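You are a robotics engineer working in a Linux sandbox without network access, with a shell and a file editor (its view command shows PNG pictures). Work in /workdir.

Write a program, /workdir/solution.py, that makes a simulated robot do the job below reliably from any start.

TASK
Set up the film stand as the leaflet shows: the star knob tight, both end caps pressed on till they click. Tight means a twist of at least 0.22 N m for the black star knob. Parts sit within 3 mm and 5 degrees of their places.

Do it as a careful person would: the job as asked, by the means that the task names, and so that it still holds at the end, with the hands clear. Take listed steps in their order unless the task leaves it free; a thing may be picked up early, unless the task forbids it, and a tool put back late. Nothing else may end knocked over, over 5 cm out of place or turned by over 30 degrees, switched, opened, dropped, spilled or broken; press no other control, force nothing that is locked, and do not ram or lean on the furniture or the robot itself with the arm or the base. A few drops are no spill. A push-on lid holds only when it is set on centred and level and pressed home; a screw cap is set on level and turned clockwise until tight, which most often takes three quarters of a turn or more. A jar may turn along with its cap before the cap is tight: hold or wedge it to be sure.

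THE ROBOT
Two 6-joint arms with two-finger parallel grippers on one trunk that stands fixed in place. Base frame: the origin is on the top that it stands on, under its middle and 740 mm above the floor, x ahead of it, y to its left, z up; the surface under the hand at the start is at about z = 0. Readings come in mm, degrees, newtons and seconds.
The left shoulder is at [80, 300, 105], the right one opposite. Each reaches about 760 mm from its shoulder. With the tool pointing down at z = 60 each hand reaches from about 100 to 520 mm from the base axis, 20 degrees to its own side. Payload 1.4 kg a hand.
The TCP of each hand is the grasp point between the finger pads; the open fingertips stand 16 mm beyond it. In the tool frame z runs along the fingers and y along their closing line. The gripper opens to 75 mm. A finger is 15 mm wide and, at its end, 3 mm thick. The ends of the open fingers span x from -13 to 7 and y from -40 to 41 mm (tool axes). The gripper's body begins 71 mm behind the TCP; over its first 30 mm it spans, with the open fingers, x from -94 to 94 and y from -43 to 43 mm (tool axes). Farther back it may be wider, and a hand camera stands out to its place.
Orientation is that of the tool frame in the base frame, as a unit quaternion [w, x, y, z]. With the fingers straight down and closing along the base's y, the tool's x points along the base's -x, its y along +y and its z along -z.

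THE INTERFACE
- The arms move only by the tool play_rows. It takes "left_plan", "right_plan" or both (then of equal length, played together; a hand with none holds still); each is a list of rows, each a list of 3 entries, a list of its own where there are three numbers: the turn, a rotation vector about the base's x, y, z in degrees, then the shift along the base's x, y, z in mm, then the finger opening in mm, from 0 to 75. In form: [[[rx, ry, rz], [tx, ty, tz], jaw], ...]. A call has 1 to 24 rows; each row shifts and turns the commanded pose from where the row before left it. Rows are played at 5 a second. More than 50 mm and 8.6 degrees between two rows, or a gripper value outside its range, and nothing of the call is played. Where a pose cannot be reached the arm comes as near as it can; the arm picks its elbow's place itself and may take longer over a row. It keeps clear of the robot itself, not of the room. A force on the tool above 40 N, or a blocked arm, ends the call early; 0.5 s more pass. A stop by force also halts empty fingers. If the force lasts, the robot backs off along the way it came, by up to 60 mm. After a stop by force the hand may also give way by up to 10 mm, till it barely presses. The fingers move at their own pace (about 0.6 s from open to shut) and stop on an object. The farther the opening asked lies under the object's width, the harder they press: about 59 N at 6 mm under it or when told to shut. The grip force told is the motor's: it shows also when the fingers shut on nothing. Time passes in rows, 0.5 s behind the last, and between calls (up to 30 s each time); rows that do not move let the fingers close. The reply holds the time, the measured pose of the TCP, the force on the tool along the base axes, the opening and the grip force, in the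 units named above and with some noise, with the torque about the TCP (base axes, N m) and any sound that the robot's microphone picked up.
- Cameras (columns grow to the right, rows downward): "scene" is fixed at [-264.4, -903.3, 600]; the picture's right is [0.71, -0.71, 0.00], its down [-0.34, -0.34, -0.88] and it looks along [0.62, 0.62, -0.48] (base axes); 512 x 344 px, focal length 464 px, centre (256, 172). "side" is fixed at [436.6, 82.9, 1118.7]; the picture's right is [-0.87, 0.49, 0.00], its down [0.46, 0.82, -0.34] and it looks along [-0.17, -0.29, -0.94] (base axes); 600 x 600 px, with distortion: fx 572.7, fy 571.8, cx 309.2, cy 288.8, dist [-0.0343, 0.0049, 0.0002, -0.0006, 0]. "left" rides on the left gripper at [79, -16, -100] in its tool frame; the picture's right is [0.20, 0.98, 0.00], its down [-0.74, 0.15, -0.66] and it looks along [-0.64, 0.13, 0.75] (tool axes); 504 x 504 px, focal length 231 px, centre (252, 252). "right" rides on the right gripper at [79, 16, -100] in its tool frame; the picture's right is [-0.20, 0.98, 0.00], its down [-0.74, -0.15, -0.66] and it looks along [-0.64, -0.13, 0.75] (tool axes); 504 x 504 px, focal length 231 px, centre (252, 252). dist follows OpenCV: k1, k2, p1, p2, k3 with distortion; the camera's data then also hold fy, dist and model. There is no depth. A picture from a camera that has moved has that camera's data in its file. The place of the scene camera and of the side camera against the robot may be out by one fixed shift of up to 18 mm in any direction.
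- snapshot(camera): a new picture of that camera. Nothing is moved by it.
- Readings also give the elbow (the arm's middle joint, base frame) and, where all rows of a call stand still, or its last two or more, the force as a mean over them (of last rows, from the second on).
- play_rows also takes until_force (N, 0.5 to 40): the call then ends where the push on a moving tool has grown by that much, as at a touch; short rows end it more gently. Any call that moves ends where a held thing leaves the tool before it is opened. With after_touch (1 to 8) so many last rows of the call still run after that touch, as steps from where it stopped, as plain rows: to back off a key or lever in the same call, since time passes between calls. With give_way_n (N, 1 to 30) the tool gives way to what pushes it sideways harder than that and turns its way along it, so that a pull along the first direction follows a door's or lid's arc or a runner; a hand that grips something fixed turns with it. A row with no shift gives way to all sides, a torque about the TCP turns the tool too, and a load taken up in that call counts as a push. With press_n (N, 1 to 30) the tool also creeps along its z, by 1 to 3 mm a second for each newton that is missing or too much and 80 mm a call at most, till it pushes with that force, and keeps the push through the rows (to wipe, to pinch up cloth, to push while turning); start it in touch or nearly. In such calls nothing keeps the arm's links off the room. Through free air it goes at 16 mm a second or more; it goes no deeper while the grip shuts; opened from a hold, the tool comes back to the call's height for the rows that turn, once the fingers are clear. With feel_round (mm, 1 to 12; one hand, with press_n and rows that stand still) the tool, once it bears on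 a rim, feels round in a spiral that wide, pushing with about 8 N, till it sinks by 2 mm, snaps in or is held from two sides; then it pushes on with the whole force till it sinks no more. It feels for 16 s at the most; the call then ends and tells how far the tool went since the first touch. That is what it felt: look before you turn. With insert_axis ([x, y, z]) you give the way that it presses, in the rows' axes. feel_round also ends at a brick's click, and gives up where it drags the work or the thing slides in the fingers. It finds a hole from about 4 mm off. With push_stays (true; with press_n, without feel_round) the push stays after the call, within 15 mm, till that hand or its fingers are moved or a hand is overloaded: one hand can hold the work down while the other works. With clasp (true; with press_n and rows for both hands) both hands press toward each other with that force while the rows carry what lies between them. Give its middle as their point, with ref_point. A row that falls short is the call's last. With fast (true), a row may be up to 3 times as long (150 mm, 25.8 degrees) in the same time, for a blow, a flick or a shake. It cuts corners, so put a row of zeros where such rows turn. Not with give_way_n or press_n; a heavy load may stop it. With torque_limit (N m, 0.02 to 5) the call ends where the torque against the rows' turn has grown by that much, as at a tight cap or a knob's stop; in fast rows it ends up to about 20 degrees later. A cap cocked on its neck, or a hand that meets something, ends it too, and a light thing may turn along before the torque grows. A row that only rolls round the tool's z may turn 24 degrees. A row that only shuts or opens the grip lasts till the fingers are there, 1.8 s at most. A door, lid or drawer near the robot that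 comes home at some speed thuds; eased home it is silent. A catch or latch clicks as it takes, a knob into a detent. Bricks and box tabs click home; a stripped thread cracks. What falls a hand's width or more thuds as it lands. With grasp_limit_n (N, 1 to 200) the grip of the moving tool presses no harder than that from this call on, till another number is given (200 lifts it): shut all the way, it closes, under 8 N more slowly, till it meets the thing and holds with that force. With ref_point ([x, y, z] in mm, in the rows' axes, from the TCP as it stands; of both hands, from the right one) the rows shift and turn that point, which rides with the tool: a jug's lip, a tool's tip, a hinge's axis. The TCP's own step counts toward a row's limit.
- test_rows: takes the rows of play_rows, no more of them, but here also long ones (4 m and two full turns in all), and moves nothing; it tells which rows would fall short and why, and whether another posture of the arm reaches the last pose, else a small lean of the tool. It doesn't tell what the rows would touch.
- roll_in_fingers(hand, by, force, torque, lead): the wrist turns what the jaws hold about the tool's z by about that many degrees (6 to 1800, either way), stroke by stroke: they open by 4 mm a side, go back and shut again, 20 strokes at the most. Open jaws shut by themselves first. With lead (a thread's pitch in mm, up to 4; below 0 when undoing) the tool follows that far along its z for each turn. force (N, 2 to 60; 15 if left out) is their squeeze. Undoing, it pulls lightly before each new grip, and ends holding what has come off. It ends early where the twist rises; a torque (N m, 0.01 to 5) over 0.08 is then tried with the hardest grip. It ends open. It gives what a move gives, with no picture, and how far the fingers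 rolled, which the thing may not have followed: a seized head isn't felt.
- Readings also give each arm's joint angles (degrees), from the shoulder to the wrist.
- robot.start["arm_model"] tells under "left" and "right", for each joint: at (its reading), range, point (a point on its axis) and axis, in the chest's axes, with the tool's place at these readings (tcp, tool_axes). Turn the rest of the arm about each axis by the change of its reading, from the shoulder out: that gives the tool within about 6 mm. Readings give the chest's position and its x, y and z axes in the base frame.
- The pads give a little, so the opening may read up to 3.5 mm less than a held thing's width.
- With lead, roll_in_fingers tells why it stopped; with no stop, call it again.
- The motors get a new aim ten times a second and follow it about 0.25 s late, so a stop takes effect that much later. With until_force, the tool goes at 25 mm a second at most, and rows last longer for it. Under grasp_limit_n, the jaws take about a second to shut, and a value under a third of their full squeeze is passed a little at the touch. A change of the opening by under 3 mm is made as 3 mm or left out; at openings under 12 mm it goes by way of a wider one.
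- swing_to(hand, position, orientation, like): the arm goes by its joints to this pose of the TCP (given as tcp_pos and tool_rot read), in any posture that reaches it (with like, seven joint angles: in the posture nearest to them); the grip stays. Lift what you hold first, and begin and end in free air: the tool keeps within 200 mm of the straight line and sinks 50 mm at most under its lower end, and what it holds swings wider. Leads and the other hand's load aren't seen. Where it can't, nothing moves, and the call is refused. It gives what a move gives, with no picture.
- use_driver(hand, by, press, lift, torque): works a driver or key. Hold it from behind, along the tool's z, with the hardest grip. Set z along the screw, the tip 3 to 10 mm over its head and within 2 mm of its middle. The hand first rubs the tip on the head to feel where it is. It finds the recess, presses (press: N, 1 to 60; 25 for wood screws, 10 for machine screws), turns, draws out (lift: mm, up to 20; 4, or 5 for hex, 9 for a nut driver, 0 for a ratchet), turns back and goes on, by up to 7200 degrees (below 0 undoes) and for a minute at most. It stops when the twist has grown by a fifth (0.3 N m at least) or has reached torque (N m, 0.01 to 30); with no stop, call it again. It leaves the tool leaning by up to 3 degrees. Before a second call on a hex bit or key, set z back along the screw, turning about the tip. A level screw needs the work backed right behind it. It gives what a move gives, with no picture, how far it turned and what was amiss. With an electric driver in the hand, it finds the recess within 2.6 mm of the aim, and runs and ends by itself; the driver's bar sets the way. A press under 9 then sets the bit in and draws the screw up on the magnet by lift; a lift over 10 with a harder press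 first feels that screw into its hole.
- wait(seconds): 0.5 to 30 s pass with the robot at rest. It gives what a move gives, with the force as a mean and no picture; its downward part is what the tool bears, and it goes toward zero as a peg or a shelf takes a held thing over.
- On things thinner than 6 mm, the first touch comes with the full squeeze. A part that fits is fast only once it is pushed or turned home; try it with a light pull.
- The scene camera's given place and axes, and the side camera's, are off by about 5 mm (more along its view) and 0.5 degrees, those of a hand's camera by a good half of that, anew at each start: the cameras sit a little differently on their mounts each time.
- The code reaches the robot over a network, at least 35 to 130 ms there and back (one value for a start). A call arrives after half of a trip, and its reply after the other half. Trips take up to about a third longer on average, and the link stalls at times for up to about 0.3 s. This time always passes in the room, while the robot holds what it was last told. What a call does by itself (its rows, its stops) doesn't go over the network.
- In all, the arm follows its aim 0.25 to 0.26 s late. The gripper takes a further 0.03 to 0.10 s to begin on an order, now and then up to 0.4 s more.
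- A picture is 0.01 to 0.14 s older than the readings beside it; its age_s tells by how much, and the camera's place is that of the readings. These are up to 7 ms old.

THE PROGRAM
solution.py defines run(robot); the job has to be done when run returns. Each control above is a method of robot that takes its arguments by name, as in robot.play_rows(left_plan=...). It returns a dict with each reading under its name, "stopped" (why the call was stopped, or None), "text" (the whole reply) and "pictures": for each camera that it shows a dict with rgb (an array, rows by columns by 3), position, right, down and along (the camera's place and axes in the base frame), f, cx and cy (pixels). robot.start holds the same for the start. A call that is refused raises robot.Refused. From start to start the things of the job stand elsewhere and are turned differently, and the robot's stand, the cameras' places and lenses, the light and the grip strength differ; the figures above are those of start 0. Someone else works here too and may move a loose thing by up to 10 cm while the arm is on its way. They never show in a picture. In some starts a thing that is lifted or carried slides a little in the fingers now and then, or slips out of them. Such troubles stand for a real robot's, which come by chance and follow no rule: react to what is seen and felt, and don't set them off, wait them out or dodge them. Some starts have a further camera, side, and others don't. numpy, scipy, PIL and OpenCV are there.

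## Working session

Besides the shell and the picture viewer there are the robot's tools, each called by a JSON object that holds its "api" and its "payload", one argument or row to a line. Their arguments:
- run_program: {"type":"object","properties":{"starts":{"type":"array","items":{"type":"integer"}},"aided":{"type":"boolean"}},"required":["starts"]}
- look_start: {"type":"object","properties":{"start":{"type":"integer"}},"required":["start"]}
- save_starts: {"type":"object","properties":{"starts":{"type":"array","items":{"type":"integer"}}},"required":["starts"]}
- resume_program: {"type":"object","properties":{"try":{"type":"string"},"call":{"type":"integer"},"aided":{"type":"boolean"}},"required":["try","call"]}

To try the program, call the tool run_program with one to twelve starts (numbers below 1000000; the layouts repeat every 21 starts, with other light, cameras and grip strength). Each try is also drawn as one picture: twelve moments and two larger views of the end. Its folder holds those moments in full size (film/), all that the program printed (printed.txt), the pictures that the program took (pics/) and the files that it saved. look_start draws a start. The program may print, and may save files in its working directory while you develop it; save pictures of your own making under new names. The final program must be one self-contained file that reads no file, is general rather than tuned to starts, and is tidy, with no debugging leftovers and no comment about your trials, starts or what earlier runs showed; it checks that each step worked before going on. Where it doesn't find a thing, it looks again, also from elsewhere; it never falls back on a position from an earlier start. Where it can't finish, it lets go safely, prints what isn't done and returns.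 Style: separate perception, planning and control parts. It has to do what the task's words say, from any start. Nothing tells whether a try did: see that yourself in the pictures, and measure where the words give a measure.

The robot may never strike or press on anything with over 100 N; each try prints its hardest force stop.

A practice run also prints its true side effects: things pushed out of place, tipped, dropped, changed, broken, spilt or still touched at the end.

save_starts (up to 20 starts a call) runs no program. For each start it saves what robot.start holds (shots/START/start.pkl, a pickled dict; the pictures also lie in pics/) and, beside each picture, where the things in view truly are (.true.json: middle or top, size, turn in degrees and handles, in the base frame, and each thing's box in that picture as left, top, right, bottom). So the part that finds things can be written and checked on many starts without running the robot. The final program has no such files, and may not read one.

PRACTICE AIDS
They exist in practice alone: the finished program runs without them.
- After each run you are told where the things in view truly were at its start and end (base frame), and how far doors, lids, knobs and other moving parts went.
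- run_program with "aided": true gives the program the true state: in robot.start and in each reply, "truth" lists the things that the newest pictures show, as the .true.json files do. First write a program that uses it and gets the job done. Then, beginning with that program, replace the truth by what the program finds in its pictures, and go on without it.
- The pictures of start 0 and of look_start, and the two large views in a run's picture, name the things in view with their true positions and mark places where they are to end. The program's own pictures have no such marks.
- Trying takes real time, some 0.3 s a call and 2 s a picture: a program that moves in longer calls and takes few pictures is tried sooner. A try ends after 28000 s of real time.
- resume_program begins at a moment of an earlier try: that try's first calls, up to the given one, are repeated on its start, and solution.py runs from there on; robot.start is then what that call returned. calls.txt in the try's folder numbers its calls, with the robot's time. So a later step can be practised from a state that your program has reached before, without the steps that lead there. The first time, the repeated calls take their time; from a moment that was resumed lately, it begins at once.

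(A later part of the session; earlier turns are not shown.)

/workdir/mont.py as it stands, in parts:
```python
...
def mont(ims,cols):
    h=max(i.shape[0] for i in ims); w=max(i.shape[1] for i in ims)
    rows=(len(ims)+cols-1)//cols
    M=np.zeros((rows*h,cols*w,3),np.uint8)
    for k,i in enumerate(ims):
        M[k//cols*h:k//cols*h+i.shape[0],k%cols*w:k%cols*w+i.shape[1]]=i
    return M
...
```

View /workdir/runs/063_start705/film.png

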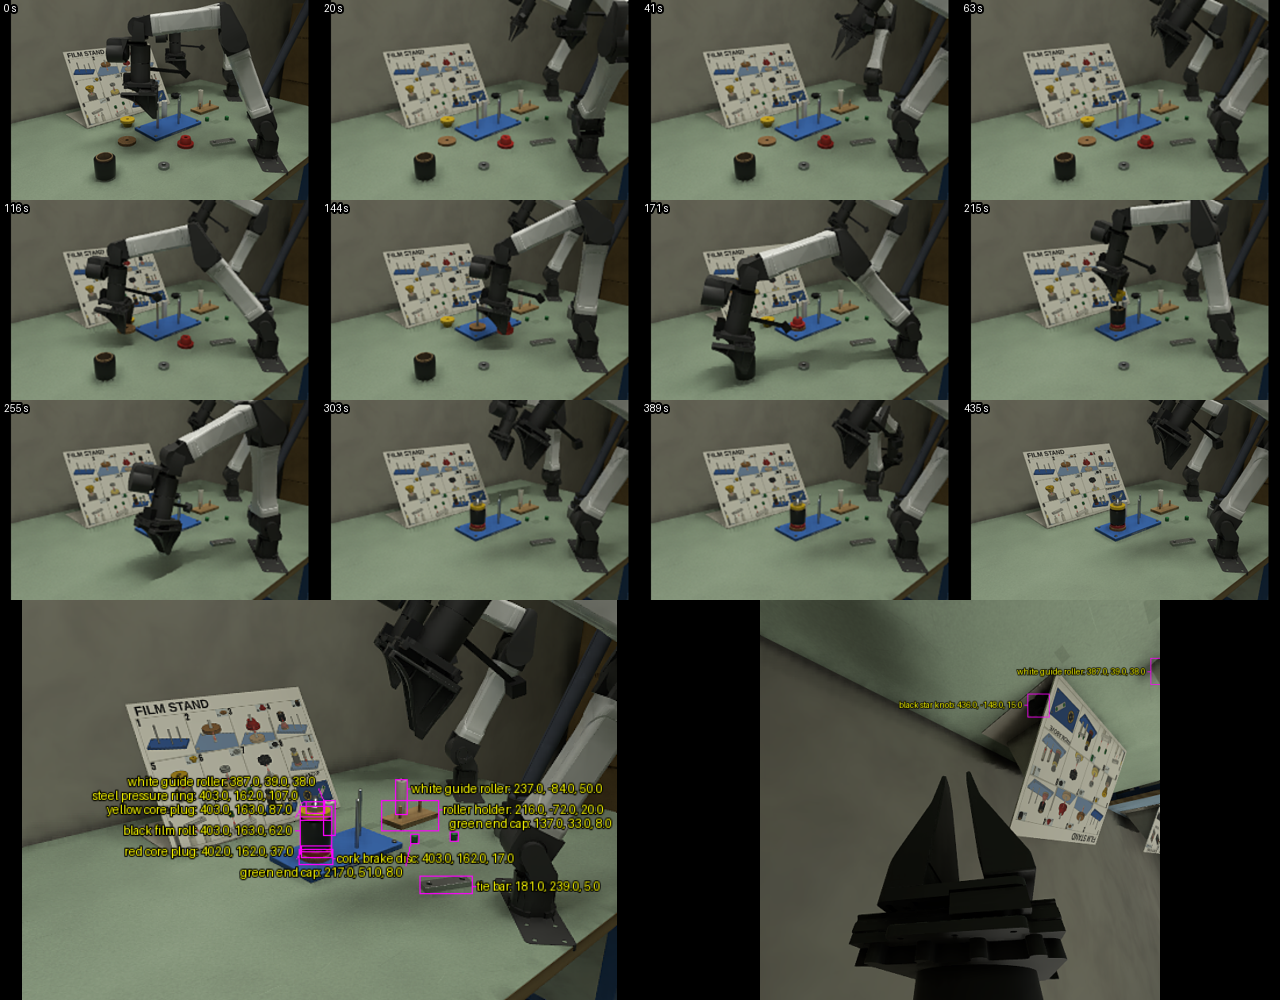

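View /workdir/runs/063_start709/film.png

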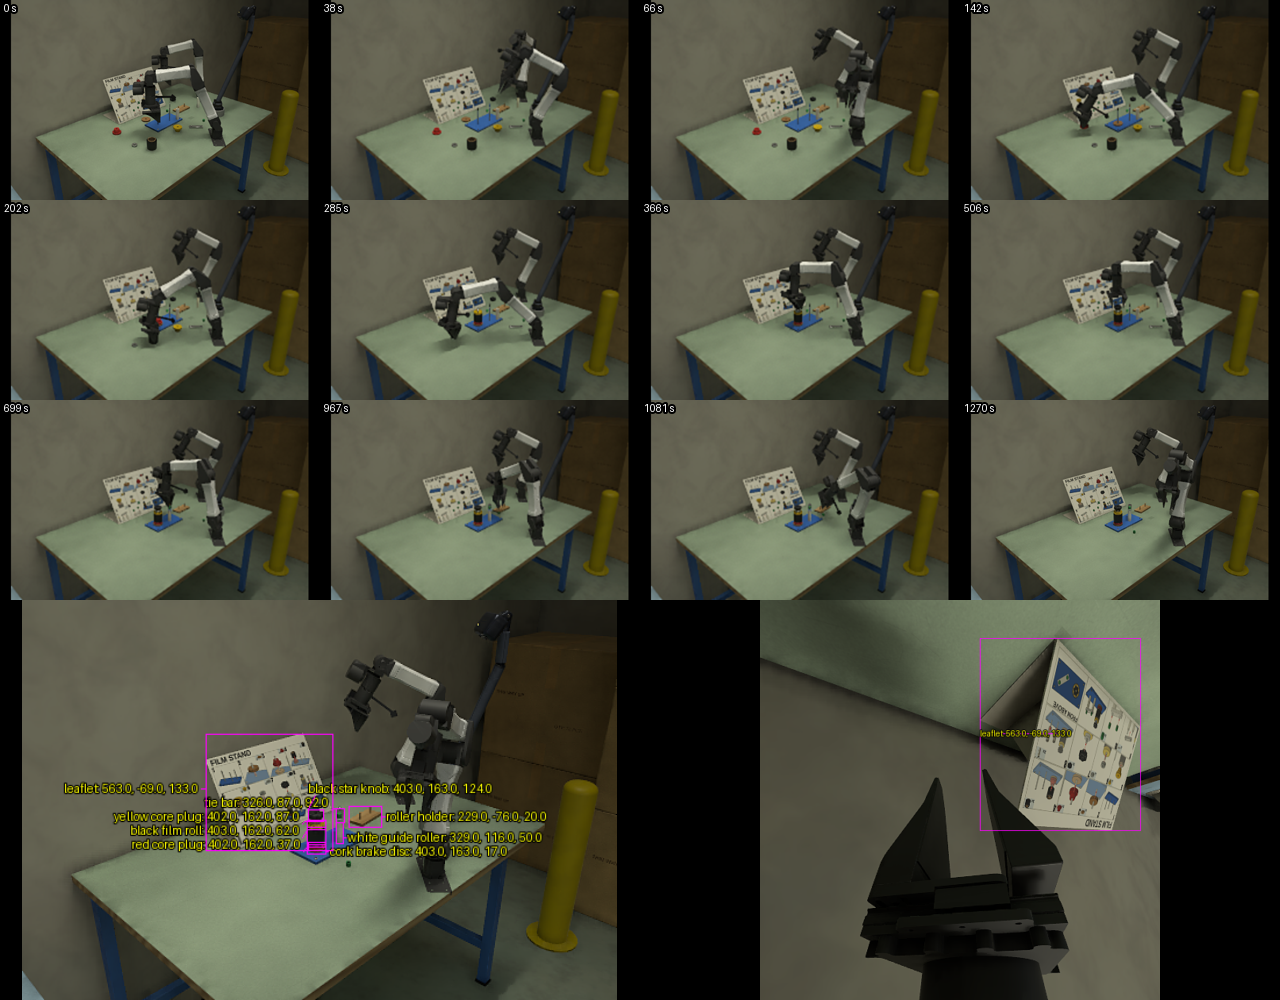

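```bash
cd /workdir; ls runs/063_start705/pics | grep png | tail -30 | tr '\n' ' '; echo; ls runs/063_start709/pics | grep png | tail -80 | tr '\n' ' '; cat runs/063_start709/calls.txt | tail -150 | awk '{printf "%s:%s%s ", $1,int($2),substr($4,1,1)}'; cat mont.py
```

```text
170_left.png 173_left.png 175_left.png 177_left.png 182_left.png 184_left.png 186_left.png 188_left.png 196_left.png 199_right.png 202_right.png 206_right.png 213_right.png 215_right.png 217_right.png 220_right.png 222_right.png 226_left.png 229_right.png 231_right.png 234_right.png 236_right.png 239_right.png 242_right.png 244_right.png 247_left.png 250_left.png 252_left.png 255_right.png 257_right.png 
224_right.png 228_right.png 230_right.png 238_left.png 240_left.png 245_left.png 247_left.png 249_left.png 251_left.png 346_left.png 348_left.png 350_left.png 355_left.png 357_left.png 359_left.png 361_left.png 368_left.png 370_left.png 372_left.png 377_left.png 379_left.png 381_left.png 383_left.png 390_left.png 392_left.png 394_left.png 398_left.png 400_left.png 402_left.png 405_left.png 412_left.png 414_left.png 416_left.png 420_left.png 422_left.png 424_left.png 426_left.png 435_left.png 437_left.png 439_left.png 443_left.png 450_right.png 453_left.png 456_left.png 458_left.png 467_left.png 472_right.png 476_left.png 478_left.png 481_left.png 484_left.png 493_left.png 495_left.png 503_left.png 506_left.png 511_right.png 515_left.png 518_left.png 521_left.png 523_left.png 531_left.png 534_left.png 538_right.png 540_right.png 543_right.png 546_left.png 549_left.png 552_left.png 556_right.png 558_right.png 561_right.png 564_left.png 567_left.png 572_right.png 574_right.png 578_right.png 580_right.png 587_left.png 590_left.png 592_left.png 393:703s 394:705p 395:705s 396:706p 397:707p 398:709p 399:709s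 400:713p 401:714p 402:715p 403:717p 404:721p 405:724p 406:724s 407:730p 408:735p 409:735s 410:740p 411:740s 412:774p 413:774s 414:775p 415:776p 416:778p 417:780p 418:783p 419:784p 420:785p 421:786s 422:787p 423:789p 424:795p 425:797p 426:797s 427:802p 428:808p 429:809p 430:809s 431:816p 432:816s 433:850p 434:850s 435:853p 436:884p 437:884s 438:885p 439:886p 440:887p 441:889p 442:893p 443:894p 444:895p 445:895s 446:926p 447:926s 448:927p 449:929p 450:930p 451:932p 452:935p 453:936p 454:937p 455:938s 456:967p 457:967s 458:969p 459:1004p 460:1004p 461:1007p 462:1007s 463:1010p 464:1013p 465:1017p 466:1017s 467:1020p 468:1020s 469:1027p 470:1028p 471:1028s 472:1060p 473:1060s 474:1062p 475:1063p 476:1064p 477:1066p 478:1069p 479:1071p 480:1072p 481:1072s 482:1080p 483:1080s 484:1083p 485:1103p 486:1107p 487:1107s 488:1109p 489:1109s 490:1111p 491:1116p 492:1116s 493:1121p 494:1125p 495:1125s 496:1133p 497:1134p 498:1135s 499:1147p 500:1147s 501:1150p 502:1170p 503:1174p 504:1174s 505:1176p 506:1176s 507:1178p 508:1182p 509:1182s 510:1186p 511:1191p 512:1191s 513:1198p 514:1200p 515:1200s 516:1216p 517:1218p 518:1222p 519:1222s 520:1224p 521:1224s 522:1226p 523:1227p 524:1228p 525:1228s 526:1234p 527:1234s 528:1235p 529:1236p 530:1237p 531:1239p 532:1244p 533:1247p 534:1247s 535:1254p 536:1256p 537:1256s 538:1264p 539:1264s 540:1266p 541:1269p 542:1270p import pickle,sys,numpy as np,cv2
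def mont(ims,cols):
    h=max(i.shape[0] for i in ims); w=max(i.shape[1] for i in ims)
    rows=(len(ims)+cols-1)//cols
    M=np.zeros((rows*h,cols*w,3),np.uint8)
    for k,i in enumerate(ims):
        M[k//cols*h:k//cols*h+i.shape[0],k%cols*w:k%cols*w+i.shape[1]]=i
    return M
if __name__=='__main__':
  for g in range(0,21,6):
    ims=[]
    for i in range(g,min(g+6,24)):
        s=pickle.load(open(f'shots/{i}/start.pkl','rb'))
        im=s['pictures']['side']['rgb'][:,:,::-1].copy()
        cv2.putText(im,str(i),(5,25),0,1,(0,0,255),2)
        ims.append(im)
    cv2.imwrite(f'view/side{g}.png',mont(ims,3))
```

```bash
cd /workdir; cat > t78.py <<'EOF'
import sys,glob,cv2,numpy as np
from mont import mont
run=sys.argv[1]; lo,hi=int(sys.argv[2]),int(sys.argv[3]); ims=[]
for f in sorted(glob.glob(f'runs/{run}/pics/*.png')):
    n=int(f.split('/')[-1][:3])
    if lo<=n<=hi:
        im=cv2.imread(f)[:340,60:444]; im=(255*(im/255.)**.7).astype(np.uint8)
        cv2.putText(im,f.split('/')[-1][:5],(5,20),0,.7,(0,0,255),2); ims.append(im)
cv2.imwrite('view/a.png',mont(ims,5))
EOF
python t78.py 063_start709 435 523
```

```text
(no output)
```

View /workdir/view/a.png

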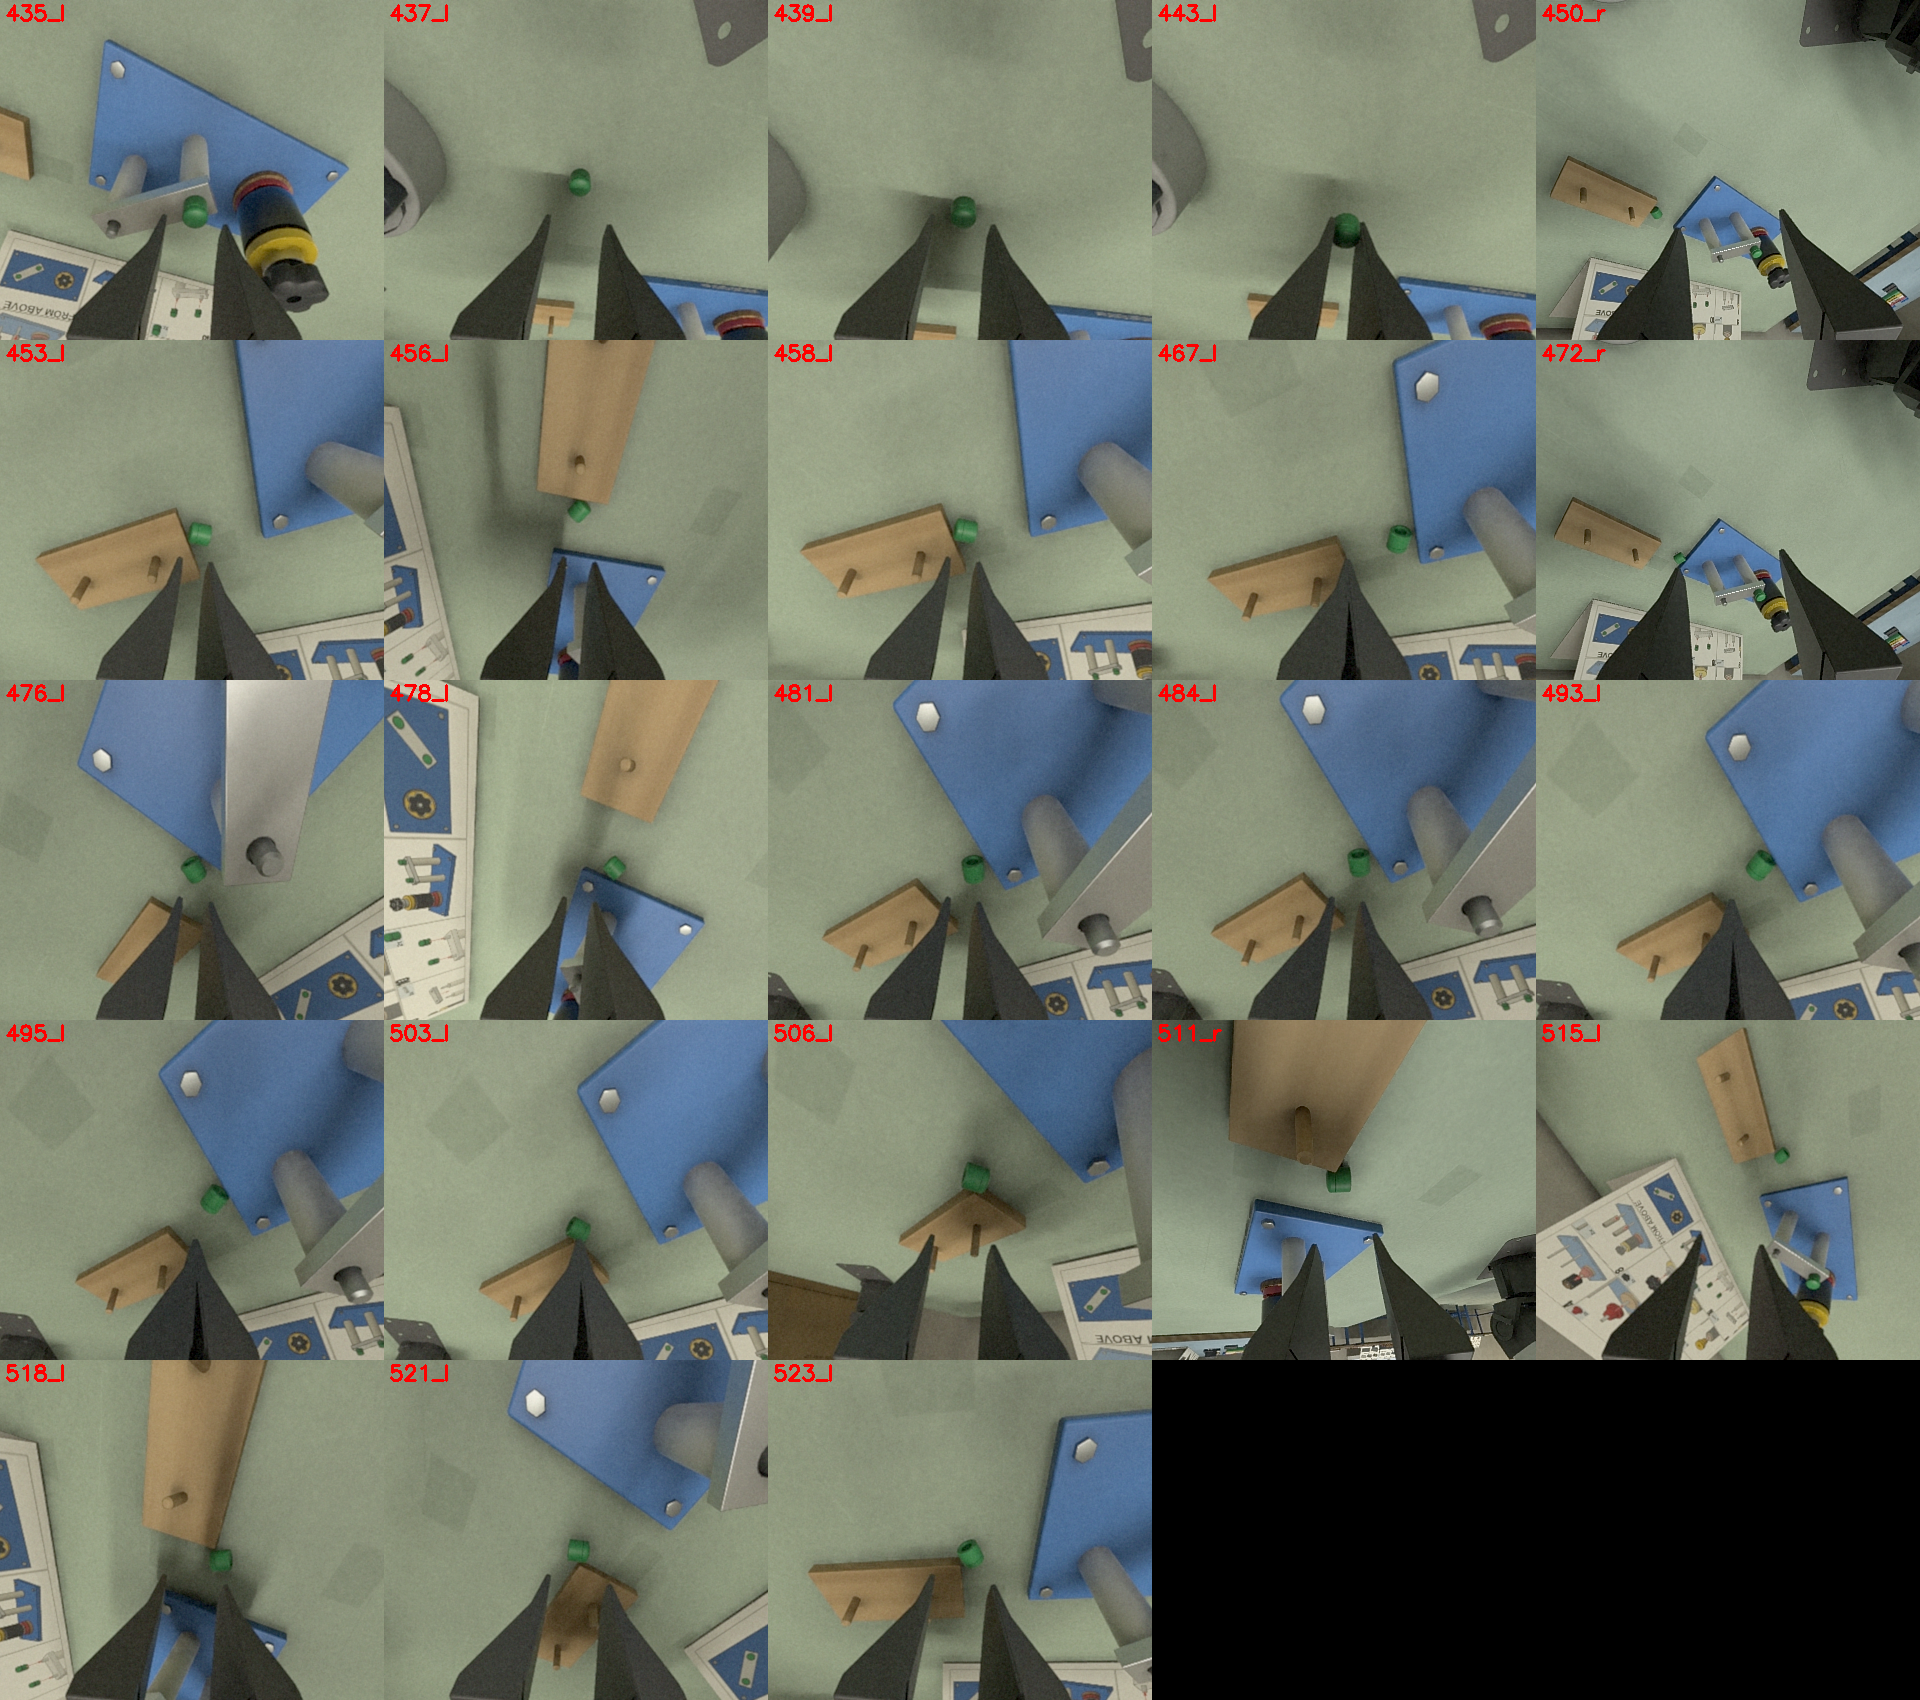

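```bash
cd /workdir; python t78.py 063_start709 524 600
```

```text
(no output)
```

View /workdir/view/a.png

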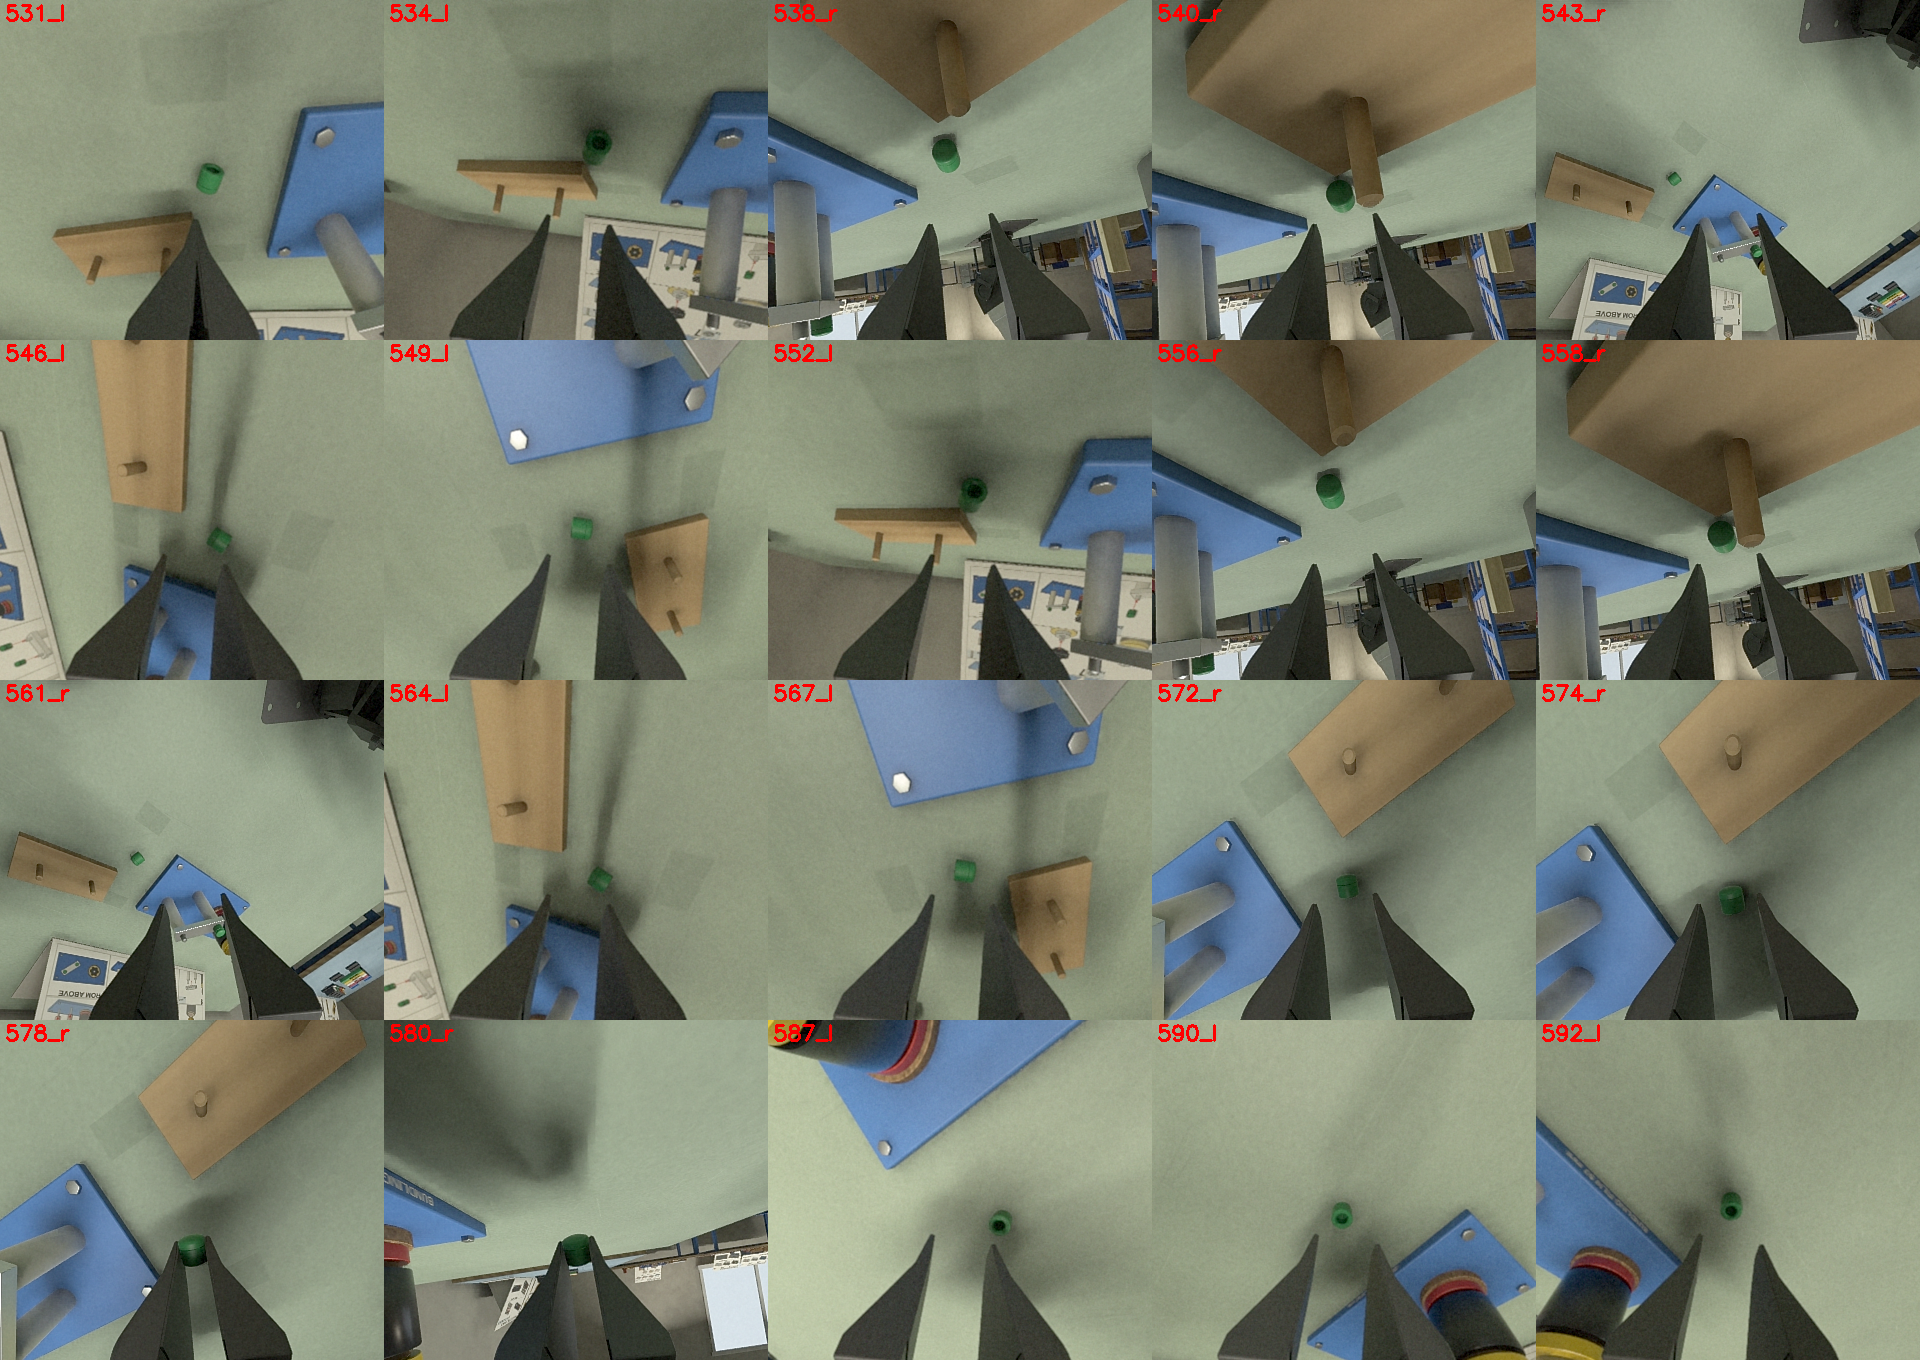

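```bash
cd /workdir; python t78.py 063_start705 199 260; sed -n 175,200p runs/063_start705/calls.txt | tr '\n' ';'
```

```text
175 288.0 s play_rows;176 289.6 s play_rows;177 289.8 s snapshot;178 292.6 s play_rows;179 293.9 s play_rows;180 295.2 s play_rows;181 297.6 s play_rows;182 302.6 s play_rows;183 302.8 s snapshot;184 310.3 s play_rows;185 310.4 s snapshot;186 314.5 s play_rows;187 314.7 s snapshot;188 321.4 s play_rows;189 321.6 s snapshot;190 329.4 s play_rows;191 329.6 s snapshot;192 338.8 s play_rows;193 343.7 s play_rows;194 343.9 s snapshot;195 349.1 s play_rows;196 351.2 s play_rows;197 351.3 s snapshot;198 356.4 s play_rows;199 356.6 s snapshot;200 364.0 s play_rows;
```

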